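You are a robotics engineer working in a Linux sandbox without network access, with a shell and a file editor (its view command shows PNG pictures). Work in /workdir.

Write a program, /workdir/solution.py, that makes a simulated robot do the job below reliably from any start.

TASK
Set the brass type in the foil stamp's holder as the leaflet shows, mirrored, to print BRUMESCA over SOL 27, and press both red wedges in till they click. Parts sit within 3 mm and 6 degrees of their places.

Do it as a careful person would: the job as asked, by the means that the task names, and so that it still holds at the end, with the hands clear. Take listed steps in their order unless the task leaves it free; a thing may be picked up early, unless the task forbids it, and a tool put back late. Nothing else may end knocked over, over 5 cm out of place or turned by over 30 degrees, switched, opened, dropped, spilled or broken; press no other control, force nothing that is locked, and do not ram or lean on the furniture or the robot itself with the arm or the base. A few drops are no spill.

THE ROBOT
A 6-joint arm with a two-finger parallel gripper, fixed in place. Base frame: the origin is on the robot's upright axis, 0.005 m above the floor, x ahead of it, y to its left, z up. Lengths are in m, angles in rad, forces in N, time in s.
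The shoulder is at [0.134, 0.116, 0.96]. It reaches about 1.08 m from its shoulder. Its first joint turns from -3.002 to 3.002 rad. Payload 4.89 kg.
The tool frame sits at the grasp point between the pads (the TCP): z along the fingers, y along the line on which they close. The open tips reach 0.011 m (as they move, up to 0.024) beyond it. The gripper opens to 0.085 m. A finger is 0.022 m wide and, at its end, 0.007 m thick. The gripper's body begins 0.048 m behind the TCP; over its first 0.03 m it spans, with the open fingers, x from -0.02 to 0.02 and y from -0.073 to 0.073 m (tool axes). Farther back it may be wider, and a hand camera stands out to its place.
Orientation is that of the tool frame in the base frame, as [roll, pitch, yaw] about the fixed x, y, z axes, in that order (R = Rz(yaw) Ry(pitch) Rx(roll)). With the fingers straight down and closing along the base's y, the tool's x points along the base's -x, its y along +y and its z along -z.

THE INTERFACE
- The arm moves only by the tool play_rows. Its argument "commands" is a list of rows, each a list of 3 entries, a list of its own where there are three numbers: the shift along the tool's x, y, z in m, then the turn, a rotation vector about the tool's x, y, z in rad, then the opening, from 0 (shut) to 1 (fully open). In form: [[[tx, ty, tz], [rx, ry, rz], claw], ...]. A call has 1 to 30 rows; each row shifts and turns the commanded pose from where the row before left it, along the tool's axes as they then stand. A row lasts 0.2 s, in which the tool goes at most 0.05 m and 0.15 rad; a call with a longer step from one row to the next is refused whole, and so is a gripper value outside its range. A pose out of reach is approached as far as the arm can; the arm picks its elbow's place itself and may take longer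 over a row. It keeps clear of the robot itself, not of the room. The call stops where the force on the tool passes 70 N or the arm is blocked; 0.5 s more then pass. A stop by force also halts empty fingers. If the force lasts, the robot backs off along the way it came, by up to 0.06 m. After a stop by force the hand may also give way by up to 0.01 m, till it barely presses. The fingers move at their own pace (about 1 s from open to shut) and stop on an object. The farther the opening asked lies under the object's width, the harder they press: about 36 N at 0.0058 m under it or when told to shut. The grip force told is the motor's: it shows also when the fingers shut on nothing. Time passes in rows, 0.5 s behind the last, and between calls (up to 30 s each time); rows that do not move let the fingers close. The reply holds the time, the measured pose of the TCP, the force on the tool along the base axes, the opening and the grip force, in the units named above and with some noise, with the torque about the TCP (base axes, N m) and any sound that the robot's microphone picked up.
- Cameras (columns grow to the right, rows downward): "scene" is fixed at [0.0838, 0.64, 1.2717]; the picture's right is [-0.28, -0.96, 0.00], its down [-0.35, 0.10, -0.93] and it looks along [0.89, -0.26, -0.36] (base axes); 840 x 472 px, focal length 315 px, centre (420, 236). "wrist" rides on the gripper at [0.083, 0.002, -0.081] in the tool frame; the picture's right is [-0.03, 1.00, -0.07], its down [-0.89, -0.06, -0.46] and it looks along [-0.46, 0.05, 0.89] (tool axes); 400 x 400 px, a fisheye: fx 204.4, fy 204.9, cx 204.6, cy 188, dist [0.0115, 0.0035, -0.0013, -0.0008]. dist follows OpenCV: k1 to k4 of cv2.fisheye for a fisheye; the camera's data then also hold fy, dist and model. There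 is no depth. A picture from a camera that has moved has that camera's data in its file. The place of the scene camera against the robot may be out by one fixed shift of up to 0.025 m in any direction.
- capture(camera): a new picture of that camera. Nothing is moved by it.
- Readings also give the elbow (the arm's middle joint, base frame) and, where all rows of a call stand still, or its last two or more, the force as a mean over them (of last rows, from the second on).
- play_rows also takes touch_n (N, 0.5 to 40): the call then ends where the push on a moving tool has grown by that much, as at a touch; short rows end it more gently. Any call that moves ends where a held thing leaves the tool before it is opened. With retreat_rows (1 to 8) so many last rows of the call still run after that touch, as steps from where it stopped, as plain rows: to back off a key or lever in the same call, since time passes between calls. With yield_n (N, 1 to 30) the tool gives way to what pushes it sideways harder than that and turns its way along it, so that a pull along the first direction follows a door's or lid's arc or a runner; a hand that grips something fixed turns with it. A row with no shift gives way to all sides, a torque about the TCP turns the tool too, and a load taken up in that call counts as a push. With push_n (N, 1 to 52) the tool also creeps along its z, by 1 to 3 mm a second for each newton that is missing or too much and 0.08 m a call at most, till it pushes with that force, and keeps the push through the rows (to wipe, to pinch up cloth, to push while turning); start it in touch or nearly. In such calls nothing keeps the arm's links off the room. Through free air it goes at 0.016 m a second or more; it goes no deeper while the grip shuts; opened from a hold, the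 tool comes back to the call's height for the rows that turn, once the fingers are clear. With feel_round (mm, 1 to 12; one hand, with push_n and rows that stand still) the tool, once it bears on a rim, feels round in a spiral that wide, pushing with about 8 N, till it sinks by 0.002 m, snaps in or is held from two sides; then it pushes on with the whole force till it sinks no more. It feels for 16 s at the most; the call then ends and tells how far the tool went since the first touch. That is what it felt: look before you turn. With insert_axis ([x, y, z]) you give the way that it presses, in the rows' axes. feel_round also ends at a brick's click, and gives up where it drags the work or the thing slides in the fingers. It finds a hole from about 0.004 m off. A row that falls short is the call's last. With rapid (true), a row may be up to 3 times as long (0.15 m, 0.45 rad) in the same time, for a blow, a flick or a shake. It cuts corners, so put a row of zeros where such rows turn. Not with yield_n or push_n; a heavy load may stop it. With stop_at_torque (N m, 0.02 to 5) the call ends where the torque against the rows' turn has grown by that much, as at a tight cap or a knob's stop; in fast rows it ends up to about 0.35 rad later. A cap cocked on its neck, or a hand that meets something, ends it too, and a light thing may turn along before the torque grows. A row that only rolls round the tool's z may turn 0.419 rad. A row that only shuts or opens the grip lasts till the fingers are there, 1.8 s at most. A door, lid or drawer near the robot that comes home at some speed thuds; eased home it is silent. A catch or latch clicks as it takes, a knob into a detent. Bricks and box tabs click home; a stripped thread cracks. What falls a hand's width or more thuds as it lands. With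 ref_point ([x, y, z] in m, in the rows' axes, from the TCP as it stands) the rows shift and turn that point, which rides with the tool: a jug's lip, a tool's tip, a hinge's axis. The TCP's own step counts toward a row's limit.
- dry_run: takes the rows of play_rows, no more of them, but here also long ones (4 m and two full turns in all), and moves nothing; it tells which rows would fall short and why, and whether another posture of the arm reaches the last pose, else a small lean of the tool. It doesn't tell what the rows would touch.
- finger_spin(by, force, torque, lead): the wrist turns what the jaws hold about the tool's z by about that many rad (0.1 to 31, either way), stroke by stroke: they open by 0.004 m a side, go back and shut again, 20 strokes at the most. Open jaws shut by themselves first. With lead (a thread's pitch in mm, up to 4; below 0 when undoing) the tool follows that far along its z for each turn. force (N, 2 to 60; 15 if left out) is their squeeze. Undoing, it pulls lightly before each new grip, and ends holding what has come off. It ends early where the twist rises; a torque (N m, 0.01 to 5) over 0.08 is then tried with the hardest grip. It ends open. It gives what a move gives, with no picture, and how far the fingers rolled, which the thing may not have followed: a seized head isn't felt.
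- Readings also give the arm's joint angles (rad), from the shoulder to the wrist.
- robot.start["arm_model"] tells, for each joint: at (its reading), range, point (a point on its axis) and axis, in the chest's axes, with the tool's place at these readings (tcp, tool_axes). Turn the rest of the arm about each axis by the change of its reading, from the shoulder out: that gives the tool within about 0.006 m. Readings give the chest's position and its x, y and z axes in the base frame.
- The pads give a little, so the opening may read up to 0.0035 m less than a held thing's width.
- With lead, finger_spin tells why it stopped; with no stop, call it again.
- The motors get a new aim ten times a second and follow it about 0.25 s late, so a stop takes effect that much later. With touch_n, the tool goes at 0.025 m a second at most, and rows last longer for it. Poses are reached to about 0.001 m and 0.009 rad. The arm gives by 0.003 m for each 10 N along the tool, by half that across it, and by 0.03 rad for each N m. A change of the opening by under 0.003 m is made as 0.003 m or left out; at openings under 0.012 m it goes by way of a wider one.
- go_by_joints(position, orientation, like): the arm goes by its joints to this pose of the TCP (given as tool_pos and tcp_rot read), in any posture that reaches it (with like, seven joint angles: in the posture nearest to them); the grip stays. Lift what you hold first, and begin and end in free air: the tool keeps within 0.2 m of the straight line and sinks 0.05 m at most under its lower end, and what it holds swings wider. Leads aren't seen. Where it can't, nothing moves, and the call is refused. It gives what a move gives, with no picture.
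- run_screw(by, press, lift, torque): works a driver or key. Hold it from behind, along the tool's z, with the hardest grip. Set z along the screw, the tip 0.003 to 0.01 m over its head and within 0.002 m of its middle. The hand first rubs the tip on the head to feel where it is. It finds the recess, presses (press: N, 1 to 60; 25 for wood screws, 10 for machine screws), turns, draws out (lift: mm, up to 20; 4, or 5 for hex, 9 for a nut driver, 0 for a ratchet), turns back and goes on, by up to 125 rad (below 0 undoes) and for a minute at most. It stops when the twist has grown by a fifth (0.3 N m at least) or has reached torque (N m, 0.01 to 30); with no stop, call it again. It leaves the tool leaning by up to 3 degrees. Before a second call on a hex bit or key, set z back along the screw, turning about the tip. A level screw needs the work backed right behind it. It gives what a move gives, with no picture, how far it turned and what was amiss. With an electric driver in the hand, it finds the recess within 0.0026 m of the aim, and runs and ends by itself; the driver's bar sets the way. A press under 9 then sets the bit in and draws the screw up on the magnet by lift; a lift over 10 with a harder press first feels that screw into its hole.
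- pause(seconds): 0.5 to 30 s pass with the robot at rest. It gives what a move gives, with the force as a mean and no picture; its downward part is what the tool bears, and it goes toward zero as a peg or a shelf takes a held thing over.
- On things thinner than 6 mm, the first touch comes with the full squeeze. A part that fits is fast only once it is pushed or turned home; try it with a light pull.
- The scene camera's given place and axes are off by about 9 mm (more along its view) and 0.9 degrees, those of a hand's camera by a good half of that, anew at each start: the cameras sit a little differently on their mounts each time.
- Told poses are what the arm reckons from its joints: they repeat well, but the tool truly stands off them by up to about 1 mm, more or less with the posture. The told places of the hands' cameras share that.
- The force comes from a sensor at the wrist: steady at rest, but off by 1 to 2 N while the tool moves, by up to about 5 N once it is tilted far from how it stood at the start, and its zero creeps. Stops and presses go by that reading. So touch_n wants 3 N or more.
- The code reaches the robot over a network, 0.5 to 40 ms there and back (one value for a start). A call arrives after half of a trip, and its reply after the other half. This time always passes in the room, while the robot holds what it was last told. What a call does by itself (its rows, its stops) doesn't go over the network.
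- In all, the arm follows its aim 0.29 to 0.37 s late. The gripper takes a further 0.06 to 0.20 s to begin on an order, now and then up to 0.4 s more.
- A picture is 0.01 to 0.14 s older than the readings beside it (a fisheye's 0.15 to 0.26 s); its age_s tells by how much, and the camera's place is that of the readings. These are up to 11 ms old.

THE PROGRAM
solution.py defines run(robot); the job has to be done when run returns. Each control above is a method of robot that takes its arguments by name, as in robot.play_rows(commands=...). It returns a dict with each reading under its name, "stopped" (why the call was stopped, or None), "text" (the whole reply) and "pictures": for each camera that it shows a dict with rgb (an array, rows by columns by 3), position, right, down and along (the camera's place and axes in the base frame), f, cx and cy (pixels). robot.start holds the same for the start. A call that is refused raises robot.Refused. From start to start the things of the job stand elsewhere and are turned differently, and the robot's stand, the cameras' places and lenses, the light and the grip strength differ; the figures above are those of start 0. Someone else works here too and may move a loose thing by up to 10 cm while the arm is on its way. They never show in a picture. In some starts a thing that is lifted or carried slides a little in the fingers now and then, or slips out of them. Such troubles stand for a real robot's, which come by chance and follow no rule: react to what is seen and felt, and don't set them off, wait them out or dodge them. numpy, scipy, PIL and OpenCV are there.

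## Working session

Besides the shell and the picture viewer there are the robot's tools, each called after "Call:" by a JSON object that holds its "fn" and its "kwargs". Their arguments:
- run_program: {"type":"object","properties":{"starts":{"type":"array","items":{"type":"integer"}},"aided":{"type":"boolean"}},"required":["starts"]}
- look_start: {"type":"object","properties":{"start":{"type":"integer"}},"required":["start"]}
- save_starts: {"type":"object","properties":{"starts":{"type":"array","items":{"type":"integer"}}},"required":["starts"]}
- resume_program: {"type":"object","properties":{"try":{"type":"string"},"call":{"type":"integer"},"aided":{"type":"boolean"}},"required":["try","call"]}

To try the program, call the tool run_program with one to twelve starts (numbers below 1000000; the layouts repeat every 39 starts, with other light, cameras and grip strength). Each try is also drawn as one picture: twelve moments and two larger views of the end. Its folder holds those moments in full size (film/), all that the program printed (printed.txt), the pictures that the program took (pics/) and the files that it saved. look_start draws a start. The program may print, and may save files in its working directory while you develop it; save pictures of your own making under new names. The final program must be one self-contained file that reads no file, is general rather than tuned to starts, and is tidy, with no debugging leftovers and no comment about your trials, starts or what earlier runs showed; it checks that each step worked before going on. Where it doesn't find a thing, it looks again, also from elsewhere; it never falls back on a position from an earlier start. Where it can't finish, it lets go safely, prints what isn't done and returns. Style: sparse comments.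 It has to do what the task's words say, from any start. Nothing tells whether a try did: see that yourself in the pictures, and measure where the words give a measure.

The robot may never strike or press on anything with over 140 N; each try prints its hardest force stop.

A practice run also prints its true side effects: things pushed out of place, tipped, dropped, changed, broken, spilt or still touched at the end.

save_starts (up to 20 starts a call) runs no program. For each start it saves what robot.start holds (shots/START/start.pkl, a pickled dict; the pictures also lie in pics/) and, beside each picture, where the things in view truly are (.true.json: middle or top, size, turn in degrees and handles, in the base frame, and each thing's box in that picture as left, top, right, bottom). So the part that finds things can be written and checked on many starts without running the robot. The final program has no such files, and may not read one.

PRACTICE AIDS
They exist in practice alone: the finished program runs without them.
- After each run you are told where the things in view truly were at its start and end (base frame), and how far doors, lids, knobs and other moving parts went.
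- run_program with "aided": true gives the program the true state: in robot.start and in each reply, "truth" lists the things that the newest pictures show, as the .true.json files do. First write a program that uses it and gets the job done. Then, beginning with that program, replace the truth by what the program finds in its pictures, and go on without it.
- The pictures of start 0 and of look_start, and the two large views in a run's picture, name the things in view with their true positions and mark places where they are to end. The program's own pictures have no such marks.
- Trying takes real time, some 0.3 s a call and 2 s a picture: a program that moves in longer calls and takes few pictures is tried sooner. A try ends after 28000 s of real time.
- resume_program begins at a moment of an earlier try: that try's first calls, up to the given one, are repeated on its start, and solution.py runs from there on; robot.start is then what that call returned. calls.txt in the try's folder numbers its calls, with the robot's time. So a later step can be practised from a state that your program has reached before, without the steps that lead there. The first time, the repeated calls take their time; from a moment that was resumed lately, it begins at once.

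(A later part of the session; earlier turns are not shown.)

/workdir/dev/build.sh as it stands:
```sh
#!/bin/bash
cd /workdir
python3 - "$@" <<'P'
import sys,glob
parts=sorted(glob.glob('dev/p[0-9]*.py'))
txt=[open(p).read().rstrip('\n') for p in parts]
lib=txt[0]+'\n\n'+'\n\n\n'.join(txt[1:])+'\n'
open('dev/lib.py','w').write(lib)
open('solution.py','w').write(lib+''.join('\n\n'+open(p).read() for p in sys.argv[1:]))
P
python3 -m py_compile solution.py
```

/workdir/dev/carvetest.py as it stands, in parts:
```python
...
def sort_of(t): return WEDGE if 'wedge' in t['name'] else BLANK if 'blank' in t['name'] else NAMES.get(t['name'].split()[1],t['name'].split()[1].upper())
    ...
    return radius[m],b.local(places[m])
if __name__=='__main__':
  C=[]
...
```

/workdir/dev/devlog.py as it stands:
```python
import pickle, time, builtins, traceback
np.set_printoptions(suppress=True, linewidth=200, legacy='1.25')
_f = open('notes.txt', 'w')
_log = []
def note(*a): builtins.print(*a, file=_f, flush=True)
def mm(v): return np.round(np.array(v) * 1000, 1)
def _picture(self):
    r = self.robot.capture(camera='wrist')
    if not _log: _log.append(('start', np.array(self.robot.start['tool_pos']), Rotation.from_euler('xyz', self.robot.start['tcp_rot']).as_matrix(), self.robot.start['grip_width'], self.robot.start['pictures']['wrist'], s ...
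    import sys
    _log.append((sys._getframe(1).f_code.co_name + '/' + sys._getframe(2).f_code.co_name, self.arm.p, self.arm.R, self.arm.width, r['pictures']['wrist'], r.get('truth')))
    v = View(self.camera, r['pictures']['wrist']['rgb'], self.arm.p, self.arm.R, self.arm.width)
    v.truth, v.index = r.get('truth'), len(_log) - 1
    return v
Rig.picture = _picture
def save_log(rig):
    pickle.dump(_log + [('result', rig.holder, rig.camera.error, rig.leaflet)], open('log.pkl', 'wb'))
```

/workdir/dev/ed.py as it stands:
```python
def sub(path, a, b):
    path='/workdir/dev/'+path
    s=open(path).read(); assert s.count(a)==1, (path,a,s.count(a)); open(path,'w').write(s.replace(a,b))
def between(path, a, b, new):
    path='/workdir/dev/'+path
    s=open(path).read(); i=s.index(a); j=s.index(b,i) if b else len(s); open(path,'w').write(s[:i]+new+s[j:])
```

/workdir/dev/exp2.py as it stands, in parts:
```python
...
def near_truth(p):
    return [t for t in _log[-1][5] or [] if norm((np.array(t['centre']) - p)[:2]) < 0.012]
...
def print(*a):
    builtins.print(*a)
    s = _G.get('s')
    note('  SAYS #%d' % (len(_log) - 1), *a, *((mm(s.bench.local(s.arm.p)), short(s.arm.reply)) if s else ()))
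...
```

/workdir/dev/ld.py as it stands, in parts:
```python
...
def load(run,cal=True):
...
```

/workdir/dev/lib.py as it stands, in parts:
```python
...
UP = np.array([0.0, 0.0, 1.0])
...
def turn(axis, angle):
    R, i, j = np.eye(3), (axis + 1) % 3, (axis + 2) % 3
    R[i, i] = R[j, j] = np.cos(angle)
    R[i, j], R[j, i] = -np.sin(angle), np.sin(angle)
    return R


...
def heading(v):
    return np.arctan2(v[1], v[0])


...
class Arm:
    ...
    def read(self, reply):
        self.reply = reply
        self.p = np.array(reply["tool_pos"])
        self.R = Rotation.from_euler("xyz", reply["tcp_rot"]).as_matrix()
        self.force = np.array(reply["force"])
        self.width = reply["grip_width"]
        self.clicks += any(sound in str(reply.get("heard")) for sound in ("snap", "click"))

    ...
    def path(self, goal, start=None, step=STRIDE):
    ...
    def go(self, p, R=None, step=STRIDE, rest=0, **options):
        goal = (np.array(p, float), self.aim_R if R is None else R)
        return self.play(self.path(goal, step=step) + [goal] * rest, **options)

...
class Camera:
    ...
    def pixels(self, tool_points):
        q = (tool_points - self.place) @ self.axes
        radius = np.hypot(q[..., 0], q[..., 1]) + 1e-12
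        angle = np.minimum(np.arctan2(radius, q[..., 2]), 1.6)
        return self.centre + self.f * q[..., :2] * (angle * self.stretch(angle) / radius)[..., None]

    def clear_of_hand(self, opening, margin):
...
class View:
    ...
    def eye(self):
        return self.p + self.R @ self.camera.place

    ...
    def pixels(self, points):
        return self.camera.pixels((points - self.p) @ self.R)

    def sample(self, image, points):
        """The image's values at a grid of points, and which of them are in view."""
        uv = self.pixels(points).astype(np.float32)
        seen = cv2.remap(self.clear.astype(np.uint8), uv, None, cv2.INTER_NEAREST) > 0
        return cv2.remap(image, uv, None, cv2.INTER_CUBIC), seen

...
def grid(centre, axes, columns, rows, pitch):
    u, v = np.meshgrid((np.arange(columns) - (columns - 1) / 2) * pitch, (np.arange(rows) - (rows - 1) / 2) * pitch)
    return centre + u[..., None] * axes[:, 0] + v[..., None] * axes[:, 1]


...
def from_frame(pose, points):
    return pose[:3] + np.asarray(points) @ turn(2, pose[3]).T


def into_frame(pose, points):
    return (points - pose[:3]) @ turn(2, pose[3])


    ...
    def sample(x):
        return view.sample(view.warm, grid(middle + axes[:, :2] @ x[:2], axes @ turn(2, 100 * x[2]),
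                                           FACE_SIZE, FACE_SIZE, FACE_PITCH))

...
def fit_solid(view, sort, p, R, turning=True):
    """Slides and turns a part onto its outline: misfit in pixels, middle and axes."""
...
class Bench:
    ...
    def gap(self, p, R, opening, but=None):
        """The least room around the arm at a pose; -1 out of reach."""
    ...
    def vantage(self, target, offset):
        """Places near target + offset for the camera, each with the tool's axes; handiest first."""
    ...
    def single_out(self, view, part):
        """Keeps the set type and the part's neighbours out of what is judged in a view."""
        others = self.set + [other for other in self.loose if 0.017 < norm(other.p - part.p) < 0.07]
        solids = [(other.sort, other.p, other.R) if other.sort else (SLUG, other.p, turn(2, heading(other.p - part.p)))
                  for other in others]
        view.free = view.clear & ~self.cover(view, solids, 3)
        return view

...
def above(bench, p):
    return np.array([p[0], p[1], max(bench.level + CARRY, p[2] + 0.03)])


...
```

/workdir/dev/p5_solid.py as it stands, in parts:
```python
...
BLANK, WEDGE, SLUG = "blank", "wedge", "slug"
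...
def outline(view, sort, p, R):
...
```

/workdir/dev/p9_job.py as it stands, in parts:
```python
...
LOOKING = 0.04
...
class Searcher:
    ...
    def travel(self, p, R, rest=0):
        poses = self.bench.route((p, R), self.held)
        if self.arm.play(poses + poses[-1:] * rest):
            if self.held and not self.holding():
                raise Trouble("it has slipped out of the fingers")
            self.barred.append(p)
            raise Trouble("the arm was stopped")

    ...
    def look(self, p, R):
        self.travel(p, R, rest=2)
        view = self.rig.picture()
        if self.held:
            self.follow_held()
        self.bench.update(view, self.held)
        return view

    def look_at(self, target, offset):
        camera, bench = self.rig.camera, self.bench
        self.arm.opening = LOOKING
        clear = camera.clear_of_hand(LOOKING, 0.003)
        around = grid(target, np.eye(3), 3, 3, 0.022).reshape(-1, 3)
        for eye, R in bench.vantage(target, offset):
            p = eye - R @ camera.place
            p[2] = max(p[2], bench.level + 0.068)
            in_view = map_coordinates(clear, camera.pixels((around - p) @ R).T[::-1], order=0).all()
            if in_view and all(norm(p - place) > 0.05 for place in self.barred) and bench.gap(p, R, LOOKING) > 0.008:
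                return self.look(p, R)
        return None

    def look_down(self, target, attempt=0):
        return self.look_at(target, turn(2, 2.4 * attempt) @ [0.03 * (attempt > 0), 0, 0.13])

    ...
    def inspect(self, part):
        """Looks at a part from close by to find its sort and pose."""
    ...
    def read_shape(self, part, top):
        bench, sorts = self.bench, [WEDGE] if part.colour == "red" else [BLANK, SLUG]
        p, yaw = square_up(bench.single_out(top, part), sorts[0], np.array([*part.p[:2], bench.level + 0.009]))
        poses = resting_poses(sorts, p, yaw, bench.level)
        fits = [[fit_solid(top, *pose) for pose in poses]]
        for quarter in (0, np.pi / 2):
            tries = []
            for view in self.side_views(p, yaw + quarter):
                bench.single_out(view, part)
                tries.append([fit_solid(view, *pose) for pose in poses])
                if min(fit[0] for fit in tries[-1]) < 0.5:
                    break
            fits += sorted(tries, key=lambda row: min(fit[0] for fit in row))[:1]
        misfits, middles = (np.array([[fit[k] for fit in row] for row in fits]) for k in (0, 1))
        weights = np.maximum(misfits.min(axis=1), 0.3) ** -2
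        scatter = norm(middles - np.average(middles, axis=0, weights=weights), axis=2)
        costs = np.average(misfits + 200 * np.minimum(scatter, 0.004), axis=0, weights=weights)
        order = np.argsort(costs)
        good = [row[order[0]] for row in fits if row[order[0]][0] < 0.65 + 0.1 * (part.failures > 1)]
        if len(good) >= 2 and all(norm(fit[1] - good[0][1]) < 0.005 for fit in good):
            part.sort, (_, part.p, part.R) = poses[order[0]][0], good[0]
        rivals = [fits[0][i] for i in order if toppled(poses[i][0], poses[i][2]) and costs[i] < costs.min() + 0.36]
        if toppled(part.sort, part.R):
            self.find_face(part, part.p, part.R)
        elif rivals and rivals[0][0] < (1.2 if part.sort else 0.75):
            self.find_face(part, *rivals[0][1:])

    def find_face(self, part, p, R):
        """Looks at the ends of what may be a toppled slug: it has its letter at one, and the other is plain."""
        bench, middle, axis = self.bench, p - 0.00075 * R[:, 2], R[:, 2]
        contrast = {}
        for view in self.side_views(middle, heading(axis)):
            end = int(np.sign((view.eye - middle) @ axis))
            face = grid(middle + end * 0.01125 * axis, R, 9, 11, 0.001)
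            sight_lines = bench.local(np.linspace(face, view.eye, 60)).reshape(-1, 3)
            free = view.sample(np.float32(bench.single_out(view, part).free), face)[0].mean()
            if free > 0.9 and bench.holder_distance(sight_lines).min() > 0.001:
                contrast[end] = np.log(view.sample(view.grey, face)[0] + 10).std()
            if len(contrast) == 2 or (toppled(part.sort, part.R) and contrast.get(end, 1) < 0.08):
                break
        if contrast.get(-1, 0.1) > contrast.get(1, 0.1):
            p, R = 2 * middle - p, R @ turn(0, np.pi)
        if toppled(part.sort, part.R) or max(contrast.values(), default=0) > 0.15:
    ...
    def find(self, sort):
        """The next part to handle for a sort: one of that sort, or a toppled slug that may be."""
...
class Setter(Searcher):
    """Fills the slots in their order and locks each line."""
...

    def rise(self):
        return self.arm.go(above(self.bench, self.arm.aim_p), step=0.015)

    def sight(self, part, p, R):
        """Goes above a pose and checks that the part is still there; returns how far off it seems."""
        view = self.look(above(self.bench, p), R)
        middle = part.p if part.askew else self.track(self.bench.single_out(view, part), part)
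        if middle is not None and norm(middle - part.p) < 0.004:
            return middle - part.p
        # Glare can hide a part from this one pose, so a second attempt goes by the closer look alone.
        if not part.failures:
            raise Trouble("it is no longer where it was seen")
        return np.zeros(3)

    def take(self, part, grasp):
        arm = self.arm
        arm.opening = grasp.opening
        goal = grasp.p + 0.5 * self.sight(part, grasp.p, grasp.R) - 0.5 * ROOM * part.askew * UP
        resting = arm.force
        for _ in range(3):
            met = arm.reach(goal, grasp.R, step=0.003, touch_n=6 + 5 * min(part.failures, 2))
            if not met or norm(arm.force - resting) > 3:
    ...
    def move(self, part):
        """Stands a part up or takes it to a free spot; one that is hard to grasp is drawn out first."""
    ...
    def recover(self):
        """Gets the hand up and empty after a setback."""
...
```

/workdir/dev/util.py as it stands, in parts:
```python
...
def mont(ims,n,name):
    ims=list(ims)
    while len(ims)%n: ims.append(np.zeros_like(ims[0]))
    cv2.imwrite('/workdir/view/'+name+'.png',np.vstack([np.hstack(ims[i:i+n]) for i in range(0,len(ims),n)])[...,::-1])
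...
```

```bash
cd /workdir/dev;  ../py - <<'E'
from chk import *
for r in ('038_start47','038_start52','038_start43'):
    L=pickle.load(open(f'/workdir/runs/{r}/log.pkl','rb'))
    n=[-1 if l[5] is None else len(l[5]) for l in L[:-1]]
    last=max(i for i,k in enumerate(n) if k>0);print(r,len(n),last,n[last-8:last+6],set(n[last+1:]),L[last][0],L[min(last+1,len(n)-1)][0])
E
cd ..; tail -14 runs/038_start47/notes.txt | cut -c1-150;  tail -14 runs/038_start52/notes.txt | cut -c1-150
```

```text
038_start47 239 201 [16, 16, 16, 16, 16, 16, 16, 16, 16, 0, 0, 0, 0, 0] {0} look/insert look/look_at
038_start52 196 141 [16, 16, 16, 16, 0, 0, 0, 0, 16, 0, 0, 0, 0, 0] {0} look/insert look/look_at
038_start43 265 264 [16, 16, 16, 16, 16, 16, 16, 16, 16] set() look/look_at look/look_at
  take [ 0.79  0.72  0.78 -0.    0.   -1.54]  skew 0.0 w 20.0 19.9 room 13.4 grip 44.0
  insert #223 seat [[-4.7, -0.0, -0.3]] 
== 15 wedge 1348.0
  inspect #227 wedge  [-106.8  -75.2    8.2] [-1.   0.   0.1] [] 3
  take [1.11 0.71 0.78 0.45 0.18 2.78]  skew 0.0 w 20.0 19.9 room 2.9 grip 43.6
== 15 wedge 1384.7
  inspect #232 wedge  [ -77.  -105.2   10.5] [0. 0. 1.] [] 3
  take [ 1.12  0.58  0.78 -0.    0.   -1.19]  skew 0.0 w 20.0 19.9 room 13.4 grip 44.2
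  insert #234 seat [[-0.3, -0.1, 1.2]] 
  sits #236 0 NO 
  HEARD snap {'push_n': 28} 1440.4
  PRESS 2 16
  SAYS #238 Both lines are set and locked. [80.6 -2.3 73.6] 1445.1 f[0.2, 0.5, 0.2] w0.0402 
END 1447.9 239 66
  take [ 0.73  0.62  0.79 -0.    0.   -1.39]  skew 0.0 w 20.0 20.0 room 13.4 grip 31.8
  HEARD FORCED DROP 15 wedge [67.3 -5.4 85. ]
  SAYS #178 wedge: dropped on purpose [67.5 -5.8 85.1] 1114.1 f[-0.4, -0.8, 0.1] w0.0127 
    carve #185 red 8.8 [72.9 -4.3 26. ] [1, 2, 2]
  inspect #185 wedge ASKEW [72.9 -4.3 26. ] [0. 0. 1.] [] 3
  take [ 0.92  0.75  0.79  0.26 -0.15  0.53] ROUGH skew 0.0 w 18.0 16.1 room 3.5 grip 31.8
== 15 wedge 1156.3
  inspect #190 wedge  [  27.2 -105.8   10.5] [0. 0. 1.] [] 3
  take [ 0.84  0.56  0.79 -0.    0.   -0.94]  skew 0.0 w 20.0 20.0 room 13.4 grip 31.8
  insert #192 seat [[0.3, -0.1, 1.4]] 
  HEARD snap {'push_n': 28} 1206.8
  PRESS 2 16
  SAYS #195 Both lines are set and locked. [76.8 -4.4 85.3] 1211.5 f[-0.6, -0.6, 0.0] w0.04 
END 1214.2 196 52
```

```bash
cd /workdir; grep -B16 -A2 "insert #20[0-2] " runs/038_start47/notes.txt | cut -c1-140 | grep -v "^==\|take"; echo; grep -B24 -A2 "insert #14[0-2] " runs/038_start52/notes.txt | cut -c1-140| grep -v "^==\|take"; cd dev;  ../py - <<'E'
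from chk import *
for r,a,b in (('038_start47',198,203),('038_start52',133,143)):
    L=pickle.load(open(f'/workdir/runs/{r}/log.pkl','rb'));pose=L[-1][1]
    for i in range(a,b): print(r,i,L[i][0],len(L[i][5]),[((into_frame(pose,np.array(t['centre']))*1000).round(),t['tilt'],t['yaw']) for t in L[i][5] if 'blank' in t['name']])
print([t for t in L[133][5] if 'blank' in t['name']])
E
```

```text
  inspect #181 blank  [ 68.4 -82.4   9. ] [0. 0. 1.] [('blank slug', [-0.1, 0.1, 0.5], 0)] 6
  HEARD FORCED DROP 12 blank [ 73.6 -22.2  85. ]
  SAYS #182 blank: dropped on purpose [ 73.9 -22.7  84.3] 1091.3 f[0.7, 0.0, 0.1] w0.0129 
  inspect #187 blank  [115.9 -34.1  10. ] [0. 1. 0.] [('blank slug', [0.1, -0.4, 0.5], 90)] 6
    track #188 [1.2 1.2 0. ]
  SAYS #188 blank: it has slipped out of the fingers [  60.5 -101.9   84.7] 1118.0 f[1.3, 0.5, 0.5] w0.0004 stopped in row 6: the held thing
  inspect #194 blank  [  91.2 -117.7    8. ] [-1.  0.  0.] [('blank slug', [-0.5, -0.1, 0.5], 90)] 6
  inspect #199 blank  [  72.4 -104.6    9. ] [0. 0. 1.] [('blank slug', [0.1, 0.1, 0.5], 180)] 6
  insert #201 seat [[-3.2, -0.1, -0.1]] 
  inspect #203 2  [121.9  63.   12. ] [0. 0. 1.] [] 5

  insert #106 seat [[-4.3, -0.3, -0.0]] 
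  inspect #110 blank  [-298.6  -99.4    9. ] [0. 0. 1.] [('blank slug', [-0.5, -0.0, 0.7], 0)] 6
  HEARD FORCED DROP 12 blank [ 51.9 -32.5  85. ]
  SAYS #111 blank: dropped on purpose [ 52.9 -32.5  84.6] 708.1 f[-0.8, -0.4, -0.1] w0.0127 
  SURVEY #119 (0.04, 0.19) 6
  inspect #123 blank  [148.4 -25.3   8. ] [-1.  0.  0.] [('blank slug', [0.5, -0.7, 0.7], 90)] 6
    track #124 [-0.3  1.4  0. ]
  inspect #128 blank  [146.7 -59.3   9. ] [0. 0. 1.] [] 6
  HEARD FORCED DROP 12 blank [-62.5  37.6  85. ]
  SAYS #129 blank: dropped on purpose [-62.4  36.8  85.8] 798.7 f[-0.6, -0.7, -0.3] w0.0127 
  inspect #134 blank  [-69.1 110.7   8. ] [-1.  0.  0.] [('blank slug', [0.2, -0.2, 0.7], 90)] 6
    track #135 [0.4 1.2 0. ]
  inspect #139 blank  [ -16.5 -104.5    9. ] [0. 0. 1.] [] 6
  insert #141 seat [[-4.2, 0.0, 0.1]] 
  inspect #143 2  [-160.8  -14.5   12. ] [0. 0. 1.] [] 5
038_start47 198 look/look_at 16 [(array([  72., -105.,    9.]), 180, -42.0)]
038_start47 199 look/look_at 16 [(array([  72., -105.,    9.]), 180, -42.0)]
038_start47 200 look/sight 16 [(array([  72., -105.,    9.]), 180, -42.0)]
038_start47 201 look/insert 16 [(array([ -4., -27.,  60.]), 180, 3.0)]
038_start47 202 look/look_at 0 []
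038_start52 133 look/look_at 16 [(array([-69., 111.,   7.]), 90, 31.0)]
038_start52 134 look/look_at 16 [(array([-69., 111.,   7.]), 90, 31.0)]
038_start52 135 look/sight 16 [(array([-69., 111.,   7.]), 90, 31.0)]
038_start52 136 look/lay_aside 16 [(array([ -17., -105.,   68.]), 179, 118.0)]
038_start52 137 look/look_at 0 []
038_start52 138 look/look_at 0 []
038_start52 139 look/look_at 0 []
038_start52 140 look/sight 0 []
038_start52 141 look/insert 16 [(array([ -6., -28.,  59.]), 180, 171.0)]
038_start52 142 look/look_at 0 []
[{'name': 'blank slug', 'centre': [0.334, 0.811, 0.757], 'size': [0.016, 0.02, 0.018], 'yaw': 31.0, 'tilt': 90, 'foot_top_z': [0.749, 0.765]}]
```

```bash
cd /workdir/dev;  ../py - <<'E'
from chk import *
ims=[]
def cut(v,p,t):
    c=v.pixels(p);im=cv2.resize(cv2.getRectSubPix(u8(v.rgb),(56,56),tuple(map(float,c))),(200,200),interpolation=cv2.INTER_CUBIC);cv2.putText(im,t,(2,16),0,0.6,(0,0,255),2);return im
for r,I in (('038_start47',(179,180,181,185,186,187,192,193,194,196,197,198,199,200)),('038_start52',(108,109,110,121,122,123,132,133,134,137,138,139))):
    V,pose=load(r)
    for i in I:
        t=[t for t in V[i].truth if 'blank' in t['name']]
        p,tl=(np.array(t[0]['centre']),t[0]['tilt']) if t else (from_frame(pose,[-.0165,-.1045,.009]),180)
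        ims.append(cut(V[i],p,f'{i}:{tl}'))
mont(ims,8,'a')
E
```

```text
(no output)
```

View /workdir/view/a.png

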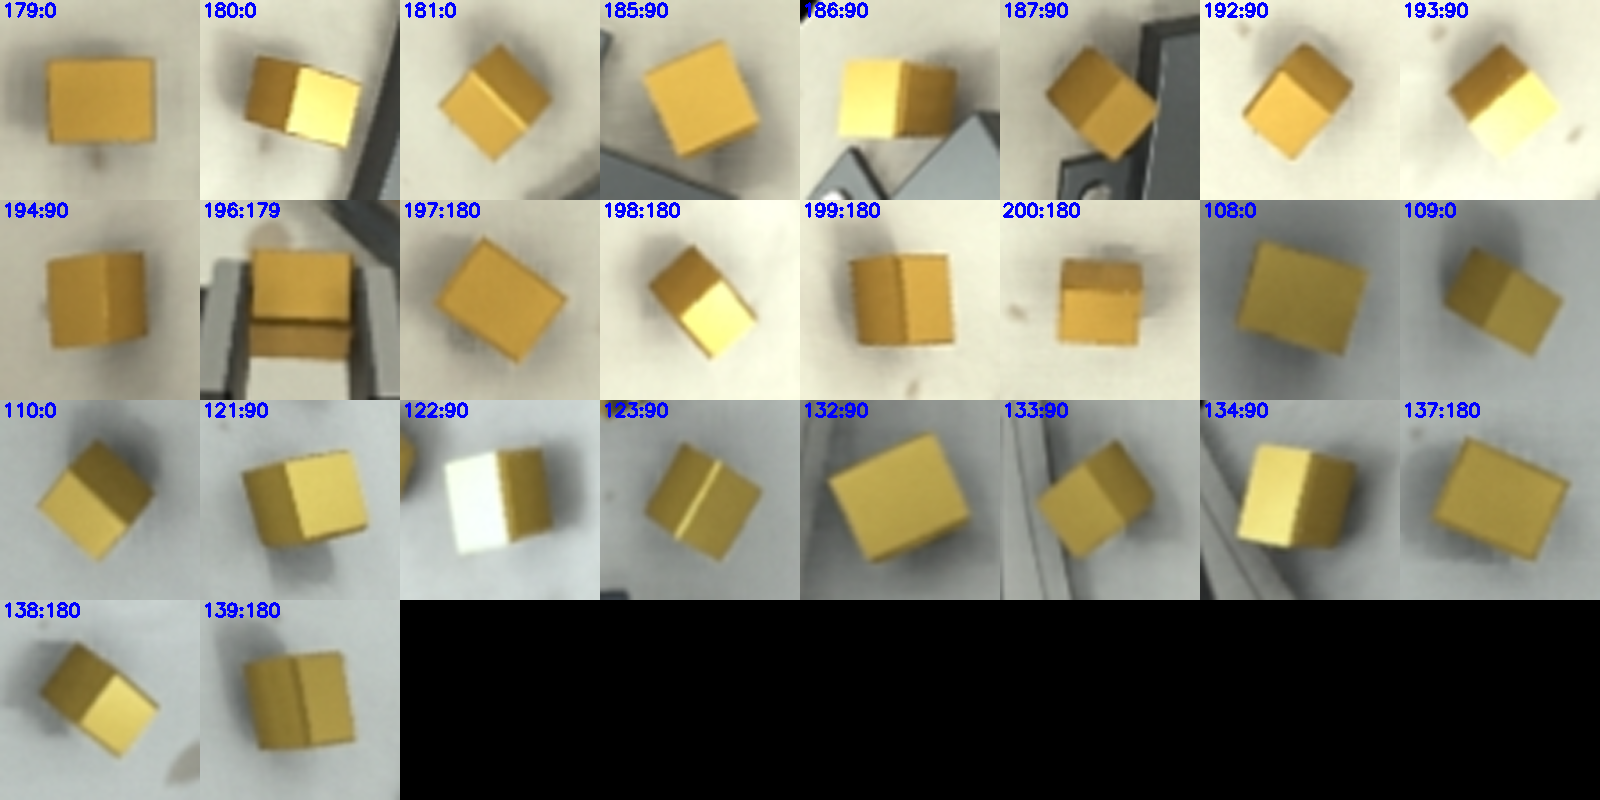

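```bash
cd /workdir/dev; sed -n 38,75p p5_solid.py; cat > rimdata.py <<'E'
from chk import *
from carvetest import sort_of
import os
out=[]
for d in sorted(glob.glob('/workdir/runs/0[123]*')):
    if not os.path.exists(d+'/log.pkl') or int(d.split('/')[-1][:3])<12: continue
    run=d.split('/')[-1]
    try: V,pose=load(run)
    except Exception: continue
    if pose is None: continue
    for i,v in enumerate(V):
        T=v.truth or []
        if run=='038_start52' and i in(126,137): T=[dict(name='blank slug',centre=from_frame(pose,[-.0165,-.1045,.009] if i==137 else [.1467,-.0593,.009]),tilt=180,yaw=None)]
        for t in T:
            if 'slug' not in t['name']: continue
            c=np.array(t['centre']);s=sort_of(t)
            if ((s==BLANK and t['tilt']<3) or t['tilt']>177) and c[2]-pose[2]<0.014 and norm((v.eye-c)[:2])<0.035 and v.eye[2]-c[2]<0.17:
                out.append((run,i,s,t['tilt'],c,t['yaw'],pose,v.camera,u8(v.rgb),v.p,v.R,v.opening))
pickle.dump(out,open('rims.pkl','wb'));print(Counter((o[2]==BLANK,o[3]>90) for o in out))
E
../py rimdata.py
```

```text
def outline_errors(view, sort, p, R):
    """How far inside its colour's patch each point of a part's outline lies, in pixels, and which can be judged."""
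    at = outline(view, sort, p, R).T[::-1]
    return map_coordinates(view.depths[colour_of(sort)], at, order=1), map_coordinates(view.free, at, order=0)


def fit_solid(view, sort, p, R, turning=True):
    """Slides and turns a part onto its outline: misfit in pixels, middle and axes."""
    seen = outline_errors(view, sort, p, R)[1]
    if seen.sum() < 14:
        return 2.5, p, R

    def posed(x):
        return p + [x[0], x[1], 0], turn(2, 100 * x[2] * turning) @ R

    def residual(x):
        return outline_errors(view, sort, *posed(x))[0][seen] - 150 * x[3]

    x = np.zeros(4)
    for scale, rounds in ((3.0, 3), (0.7, 2)):
        x = solve(residual, x, scale, (x * [1, 1, 1, 0], np.full(4, 1000.0)), rounds, 1e-4)
    return (float(np.mean(np.minimum(abs(residual(x)), 2.5))), *posed(x))


def square_up(view, sort, near):
    """A part's middle, and the heading of one of its sides."""
    fits = [fit_solid(view, sort, near, turn(2, yaw) @ attitudes(sort)[0]) for yaw in np.arange(6) * np.pi / 6]
    _, p, R = min(fits, key=lambda fit: fit[0])
    return p, heading(R[:, 1])


def resting_poses(sorts, p, yaw, ground):
    return [(sort, np.array([p[0], p[1], ground + rest_height(sort, R)]), turn(2, yaw + quarter * np.pi / 2) @ R)
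            for sort in sorts for R in attitudes(sort) for quarter in range(4 if sort == WEDGE else 2)]
Counter({(True, False): 168, (False, True): 22, (True, True): 6})
```

```bash
cd /workdir/dev; cat > rim.py <<'E'
from chk import *
def rim(view,p,R):
    out=[];prof=[]
    for quarter in range(4):
        axes=turn(2,heading(R[:,0])+quarter*np.pi/2);half=(0.008,0.01)[quarter%2]
        edge=p+0.0085*UP+half*axes[:,0]
        rgb,seen=view.sample(view.rgb,grid(edge-0.0005*axes[:,0],axes,29,41,0.00025))
        if not seen.all() or (view.eye-edge)@axes[:,0]>0: out.append(np.nan);continue
        c=rgb.mean(0)
        mix=np.linalg.lstsq(np.column_stack([c[:4].mean(0),c[-4:].mean(0)]),c.T,rcond=None)[0]
        out.append(np.sum(1-mix.sum(0))*0.25);prof.append(1-mix.sum(0))
    return np.array(out),prof
if __name__=='__main__':
    import matplotlib;matplotlib.use('Agg');import matplotlib.pyplot as plt
    A=pickle.load(open('rims.pkl','rb'));U=[];fig,ax=plt.subplots(1,2,figsize=(12,4))
    for k,(run,i,s,tilt,c,yaw,pose,cam,rgb,p,R,op) in enumerate(A):
        v=View(cam,rgb,p,R,op)
        f=min((fit_solid(v,BLANK,np.array([*c[:2],pose[2]+(0.009 if s==BLANK else 0.015)]),turn(2,y)) for y in np.arange(6)*np.pi/6),key=lambda f:f[0])
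        d,prof=rim(v,f[1],f[2])
        if not prof: continue
        ax[0].plot(np.mean(prof,0),color='b' if tilt<90 else 'r' if s==BLANK else 'm',lw=.4)
        ax[1].plot([k]*4,d,'.',color='b' if tilt<90 else 'r' if s==BLANK else 'm',ms=3)
        if tilt>90 or np.nanmedian(d)>0.12: print(run,i,s,tilt,round(f[0],2),d.round(2))
        if tilt<90: U.append(np.nanmedian(d))
    print(np.percentile(U,[0,5,50,95,100]).round(2));ax[1].set_ylim(-.4,1);ax[0].set_ylim(-.2,.4);fig.savefig('/workdir/view/a.png')
E
../py rim.py 2>&1 | tail -45
```

```text
Traceback (most recent call last):
  File "/workdir/dev/rim.py", line 14, in <module>
    import matplotlib;matplotlib.use('Agg');import matplotlib.pyplot as plt
    ^^^^^^^^^^^^^^^^^
ModuleNotFoundError: No module named 'matplotlib'
```

View /workdir/view/a.png

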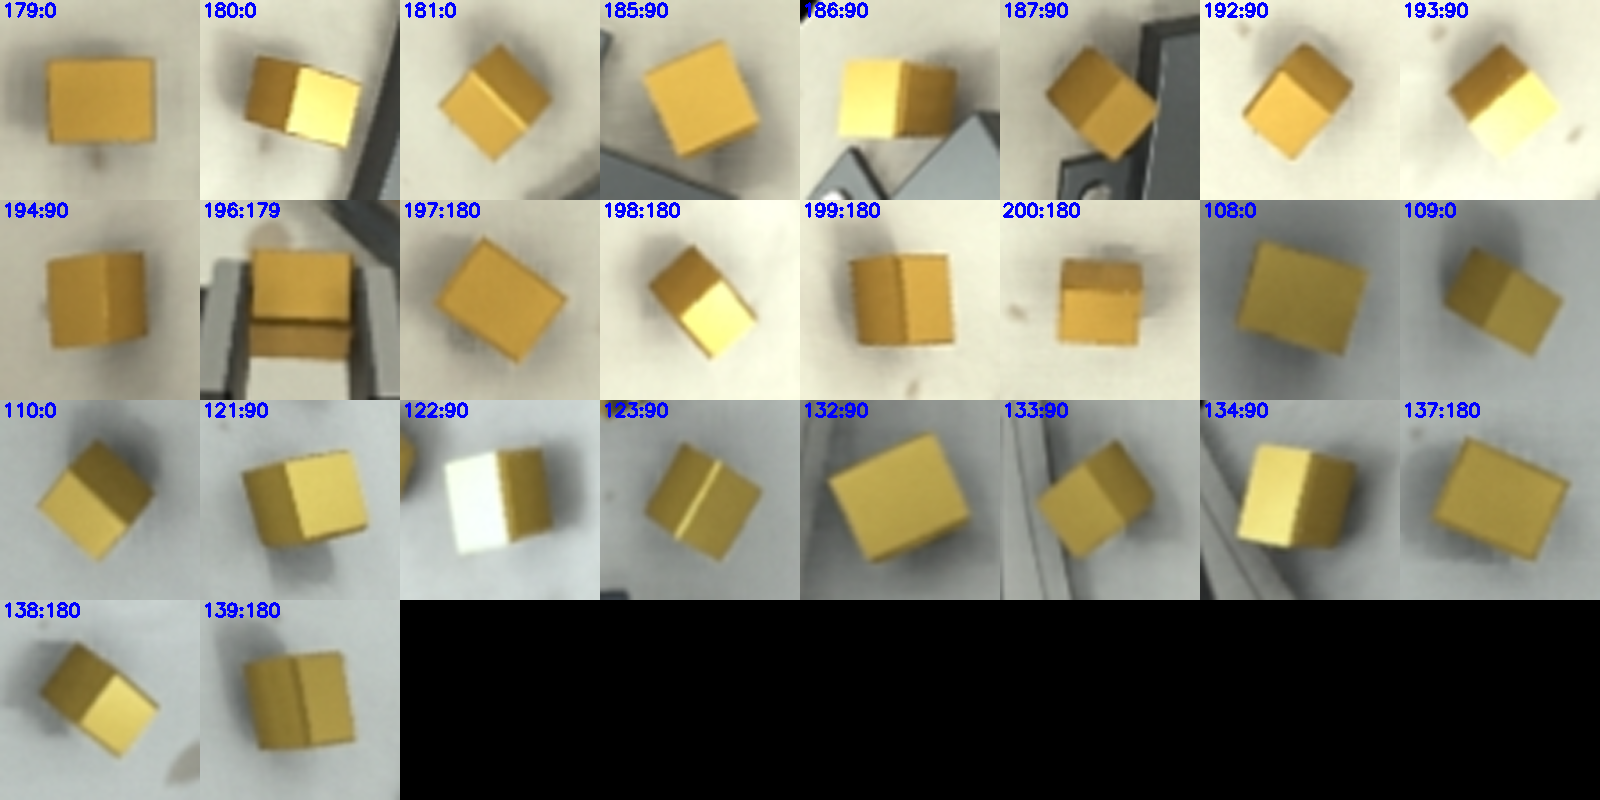

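```bash
cd /workdir/dev; ../py - <<'E'
s=open('rim.py').read();s=s[:s.index("if __name__")]
s+='''if __name__=='__main__':
    A=pickle.load(open('rims.pkl','rb'));U=[];W=[];im=np.full((400,1200,3),255,np.uint8);F=[]
    for k,(run,i,s,tilt,c,yaw,pose,cam,rgb,p,R,op) in enumerate(A):
        v=View(cam,rgb,p,R,op)
        f=min((fit_solid(v,BLANK,np.array([*c[:2],pose[2]+(0.009 if s==BLANK else 0.015)]),turn(2,y)) for y in np.arange(6)*np.pi/6),key=lambda f:f[0]);F.append(f)
        d,prof=rim(v,f[1],f[2])
        if not prof: continue
        col=(0,0,255) if tilt<90 else (255,0,0) if s==BLANK else (255,0,255)
        cv2.polylines(im,[np.int32(np.column_stack([np.arange(29)*20,270-600*np.mean(prof,0)]))],False,col)
        for x in d[np.isfinite(d)]: cv2.circle(im,(600+3*k,int(270-x*300)),2,col,-1)
        (U if tilt<90 else W).append(np.nanmedian(d))
    print(np.percentile(U,[0,5,50,95,100]).round(2),np.sort(W).round(2));mont([im],1,'a');pickle.dump(F,open('rimfits.pkl','wb'))
'''
open('rim.py','w').write(s)
E
../py rim.py 2>&1 | tail -5
```

```text
[-0.01  0.05  0.18  0.26  0.3 ] [-0.02  0.16  0.16  0.19  0.2   0.21  0.21  0.21  0.22  0.22  0.23  0.23  0.24  0.24  0.25  0.25  0.26  0.26  0.28  0.28  0.29  0.29  0.3   0.31  0.32  0.33  0.33  0.33]
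```

View /workdir/view/a.png

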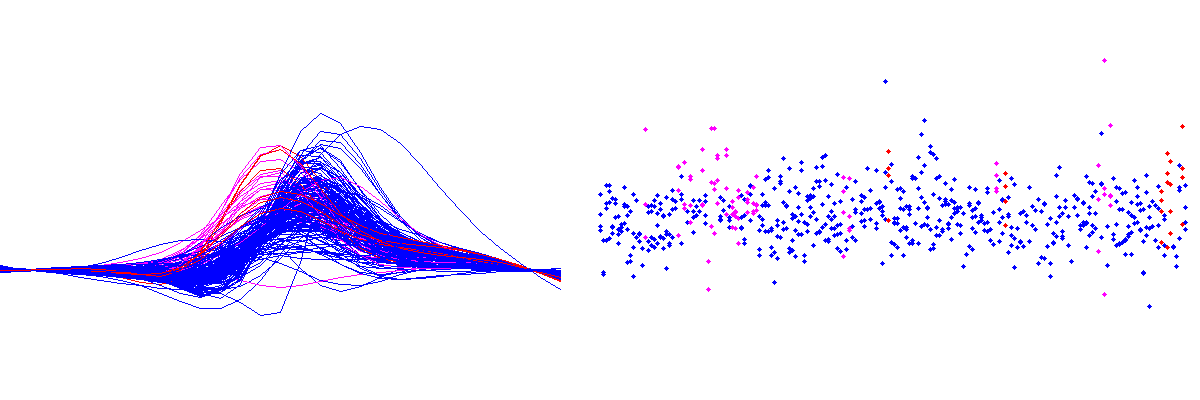

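```bash
cd /workdir/dev; cat > rim2.py <<'E'
from chk import *
A=pickle.load(open('rims.pkl','rb'));F=pickle.load(open('rimfits.pkl','rb'))
def profs(view,p,R):
    out=[]
    for quarter in range(4):
        axes=turn(2,heading(R[:,0])+quarter*np.pi/2);half=(0.008,0.01)[quarter%2]
        edge=p+0.0085*UP+half*axes[:,0]
        rgb,seen=view.sample(view.rgb,grid(edge-0.0005*axes[:,0],axes,29,41,0.00025))
        out.append(rgb.mean(0))
    return np.array(out)
X=[];y=[];K=[]
for k,(a,f) in enumerate(zip(A,F)):
    v=View(a[7],a[8],a[9],a[10],a[11])
    if f[0]<0.7 and norm((v.eye-f[1])[:2])<0.015: X.append(profs(v,f[1],f[2]));y.append(a[3]>90);K.append(k)
X=np.array(X);y=np.array(y);K=np.array(K);print(len(y),y.sum())
def deficit(c):
    return 1-np.linalg.lstsq(np.column_stack([c[:4].mean(0),c[-4:].mean(0)]),c.T,rcond=None)[0].sum(0)
Dd=np.array([[deficit(c) for c in x] for x in X]);Dm=np.array([deficit(x.mean(0)) for x in X])
Rr=1-X[...,0]/X[:,:,:4,0].mean(2,keepdims=True)
def rep(n,f): print(n,np.sort(f[~y])[[len(f[~y])//2,-4,-3,-2,-1]].round(3),np.sort(f[y])[[0,1,2,3,y.sum()//2]].round(3))
for i in (10,11,12,13):
    rep(f'def {i}',Dd[:,:,i].mean(1));rep(f'defm {i}',Dm[:,i]);rep(f'red {i}',Rr[:,:,i].mean(1));rep(f'def-8 {i}',Dm[:,i]-Dm[:,7:9].mean(1))
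f=Dm[:,12]-Dm[:,7:9].mean(1)
ims=[]
for k in list(K[~y][np.argsort(-f[~y])[:8]])+list(K[y][np.argsort(f[y])[:8]]):
    a=A[k];v=View(a[7],a[8],a[9],a[10],a[11]);im=u8(v.sample(v.rgb,grid(F[k][1]+.0085*UP,F[k][2],180,180,0.00016))[0]).copy();cv2.putText(im,f'{a[2][:2]} {a[3]} {f[K==k][0]:.3f}',(2,14),0,.5,(0,0,255),2);ims.append(im)
mont(ims,8,'a')
E
../py rim2.py
```

```text
137 24
def 10 [-0.011  0.007  0.011  0.015  0.017] [0.009 0.013 0.017 0.018 0.034]
defm 10 [-0.009  0.01   0.011  0.015  0.018] [0.009 0.012 0.017 0.018 0.034]
red 10 [-0.     0.024  0.025  0.027  0.031] [0.012 0.019 0.019 0.024 0.038]
def-8 10 [-0.006  0.012  0.012  0.013  0.014] [0.016 0.018 0.024 0.026 0.036]
def 11 [-0.005  0.02   0.025  0.026  0.027] [0.025 0.04  0.044 0.045 0.066]
defm 11 [-0.002  0.022  0.025  0.026  0.027] [0.027 0.04  0.044 0.046 0.066]
red 11 [0.013 0.041 0.045 0.048 0.051] [0.039 0.044 0.051 0.053 0.071]
def-8 11 [0.002 0.023 0.023 0.024 0.027] [0.035 0.045 0.049 0.05  0.066]
def 12 [0.016 0.039 0.04  0.04  0.044] [0.045 0.069 0.071 0.072 0.103]
defm 12 [0.018 0.04  0.042 0.043 0.043] [0.051 0.07  0.072 0.073 0.101]
red 12 [0.042 0.074 0.074 0.077 0.084] [0.074 0.078 0.083 0.084 0.105]
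def-8 12 [0.024 0.041 0.044 0.045 0.047] [0.059 0.073 0.076 0.079 0.102]
def 13 [0.054 0.07  0.071 0.075 0.076] [0.07  0.084 0.089 0.094 0.123]
defm 13 [0.055 0.069 0.071 0.074 0.08 ] [0.077 0.085 0.09  0.096 0.123]
red 13 [0.084 0.119 0.124 0.131 0.138] [0.102 0.108 0.109 0.112 0.141]
def-8 13 [0.059 0.077 0.078 0.081 0.086] [0.084 0.089 0.094 0.095 0.126]
```

View /workdir/view/a.png

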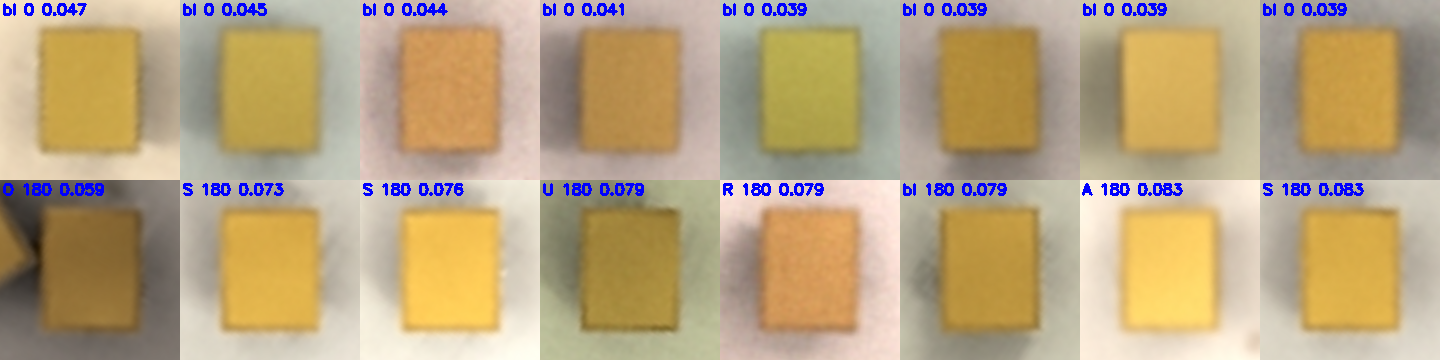

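```bash
cd /workdir/dev; cat > rim3.py <<'E'
from chk import *
A=pickle.load(open('rims.pkl','rb'))
def rim_shade(view,p,R,backs):
    sides=[turn(2,heading(R[:,0])+quarter*np.pi/2) for quarter in range(4)]
    strips=[grid(p+0.0085*UP+half*axes[:,0],axes,29,41,0.00025) for axes,half in zip(sides,(0.0075,0.0095)*2)]
    colours=view.sample(view.rgb,np.vstack(strips))[0].mean(axis=0)
    brass,bench=np.linalg.lstsq(np.column_stack([colours[4:8].mean(0),colours[-5:].mean(0)]),colours.T,rcond=None)[0]
    out=[]
    for edge in (np.sum(1-bench)-0.5,np.interp(0.5,np.maximum.accumulate(bench),np.arange(29)),np.interp(0.35,np.maximum.accumulate(bench),np.arange(29))):
        out+=[np.interp(edge-b,np.arange(29),1-brass-bench) for b in backs]
    return out
X=[];y=[];B=(2,3,4,5,6)
for a in A:
    v=View(a[7],a[8],a[9],a[10],a[11]);c=a[4]
    f=min((fit_solid(v,BLANK,np.array([*c[:2],a[6][2]+0.009]),turn(2,t)) for t in np.arange(6)*np.pi/6),key=lambda f:f[0])
    if f[0]<0.7 and norm((v.eye-f[1])[:2])<0.015: X.append(rim_shade(v,f[1],f[2],B));y.append(a[3]>90)
X=np.array(X);y=np.array(y)
for (m,b),f in zip(product(('sum','half','.35'),B),X.T): print(m,b,np.sort(f[~y])[[len(f[~y])//2,-4,-3,-2,-1]].round(3),np.sort(f[y])[[0,1,2,3,y.sum()//2]].round(3),round((f[y].mean()-f[~y].mean())/(f[y].std()+f[~y].std()),2))
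E
../py rim3.py
```

```text
sum 2 [0.096 0.168 0.186 0.198 0.225] [0.085 0.09  0.096 0.097 0.125] 0.44
sum 3 [0.066 0.115 0.142 0.158 0.185] [0.08  0.082 0.084 0.093 0.122] 0.98
sum 4 [0.031 0.076 0.079 0.094 0.118] [0.063 0.064 0.067 0.077 0.099] 1.57
sum 5 [0.006 0.028 0.032 0.042 0.048] [0.042 0.043 0.045 0.048 0.069] 1.96
sum 6 [-0.007  0.014  0.015  0.016  0.016] [0.02  0.022 0.022 0.023 0.041] 1.95
half 2 [0.102 0.191 0.196 0.205 0.232] [0.085 0.09  0.096 0.098 0.125] 0.31
half 3 [0.074 0.149 0.162 0.172 0.202] [0.081 0.085 0.085 0.093 0.122] 0.73
half 4 [0.041 0.1   0.102 0.11  0.137] [0.065 0.067 0.068 0.074 0.098] 1.3
half 5 [0.011 0.039 0.043 0.062 0.064] [0.044 0.045 0.046 0.046 0.069] 1.83
half 6 [-0.004  0.016  0.016  0.016  0.031] [0.019 0.022 0.024 0.024 0.04 ] 1.82
.35 2 [0.068 0.138 0.168 0.18  0.21 ] [0.078 0.079 0.083 0.092 0.124] 0.74
.35 3 [0.034 0.076 0.108 0.12  0.148] [0.059 0.061 0.064 0.075 0.097] 1.25
.35 4 [0.008 0.035 0.043 0.051 0.074] [0.038 0.04  0.041 0.046 0.063] 1.78
.35 5 [-0.005  0.011  0.011  0.012  0.013] [0.018 0.019 0.02  0.02  0.039] 1.87
.35 6 [-0.008  0.002  0.004  0.005  0.007] [0.003 0.003 0.003 0.004 0.013] 1.38
```

```bash
cd /workdir; ./py - <<'E'
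from ed import *
between('p9_job.py','    def look_at(self','    def look_down','''    def rise(self):
        return self.arm.go(above(self.bench, self.arm.aim_p), step=0.015)

    def viewpoint(self, target, offset, floor=0.068):
        camera, bench = self.rig.camera, self.bench
        self.arm.opening = LOOKING
        clear = camera.clear_of_hand(LOOKING, 0.003)
        around = grid(target, np.eye(3), 3, 3, min(0.022, 0.17 * offset[2])).reshape(-1, 3)
        for eye, R in bench.vantage(target, offset):
            p = eye - R @ camera.place
            p[2] = max(p[2], bench.level + floor)
            in_view = map_coordinates(clear, camera.pixels((around - p) @ R).T[::-1], order=0).all()
            if in_view and all(norm(p - place) > 0.05 for place in self.barred) and bench.gap(p, R, LOOKING) > 0.008:
                return p, R
        return None

    def look_at(self, target, offset):
        pose = self.viewpoint(target, offset)
        return pose and self.look(*pose)

''')
sub('p9_job.py','''    def rise(self):
        return self.arm.go(above(self.bench, self.arm.aim_p), step=0.015)

    def sight''','''    def sight''')
sub('p9_job.py','''        bench, sorts = self.bench, [WEDGE] if part.colour == "red" else [BLANK, SLUG]
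''','''        bench, sorts, before = self.bench, [WEDGE] if part.colour == "red" else [BLANK, SLUG], part.R
''')
sub('p9_job.py','''            self.find_face(part, *rivals[0][1:])

''','''            self.find_face(part, *rivals[0][1:])
        if part.sort == BLANK:
            if self.foot_is_up(part) if part.R[2, 2] > 0.5 else before is not None and before[:, 2] @ part.R[:, 2] < -0.5:
                part.R = part.R @ turn(0, np.pi)

    def foot_is_up(self, part):
        """Looks from close above whether a standing blank shows the chamfered rim of its foot."""
        pose = self.bench.setbacks and self.viewpoint(part.p, 0.09 * UP, floor=0.0)
        if not pose:
            return False
        self.travel(above(self.bench, pose[0]), pose[1])
        view = self.look(*pose)
        self.rise()
        misfit, p, R = fit_solid(self.bench.single_out(view, part), BLANK, part.p, part.R)
        return misfit < 1 and norm((view.eye - p)[:2]) < 0.012 and rim_shade(view, p, R) > 0.06 + 0.005 * part.moves

''')
s=open('/workdir/dev/p5_solid.py').read().rstrip('\n')
s+='''


def rim_shade(view, p, R):
    """How much darker than its middle a standing blank's top is just inside its outline."""
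    sides = [R @ turn(2, quarter * np.pi / 2) for quarter in range(4)]
    strips = [grid(p + axes @ [half, 0, 0.0085], axes, 29, 41, 0.00025) for axes, half in zip(sides, (0.0075, 0.0095) * 2)]
    colours = view.sample(view.rgb, np.vstack(strips))[0].mean(axis=0)
    pure = np.column_stack([colours[4:8].mean(axis=0), colours[-5:].mean(axis=0)])
    brass, bench = np.linalg.lstsq(pure, colours.T, rcond=None)[0]
    return np.interp(np.sum(1 - bench) - 5, np.arange(len(bench)), 1 - brass - bench)
'''
open('/workdir/dev/p5_solid.py','w').write(s)
E
cat >> dev/exp2.py <<'E'
_rim = rim_shade
def rim_shade(view, p, R):
    r = _rim(view, p, R)
    note('    RIM carve_ #%d' % view.index, round(r, 3), mm(view.eye - p), [(t['name'], t['tilt']) for t in near_truth(p)])
    return r
E
cat > dev/exp8.py <<'E'
def _work(self):
    self.bench.setbacks = 1
    def tryit(f):
        try: f()
        except Trouble as t:
            note('SAYS', t); self.recover()
    def blank():
        part = self.find(BLANK)
        part.R = part.R @ turn(0, np.pi)
        for k in range(4):
            self.move(part)
            self.inspect(part)
    def letter():
        part = self.find('L')
        part.sort, part.R = SLUG, part.R @ turn(0, np.pi)
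        self.move(part); self.inspect(part)
        part.R = part.R @ turn(0, np.pi)
        self.move(part); self.inspect(part)
        if part.sort == SLUG and part.R[2, 2] < -0.5:
            part.R = part.R @ turn(0, np.pi); part.p[2] = self.bench.level + 0.009
            self.foot_is_up(part)
    tryit(blank); tryit(letter)
Setter.work = _work
Setter.final_check = lambda self: None
E
dev/build.sh dev/devlog.py dev/exp2.py dev/exp8.py
```

```text
(no output)
```

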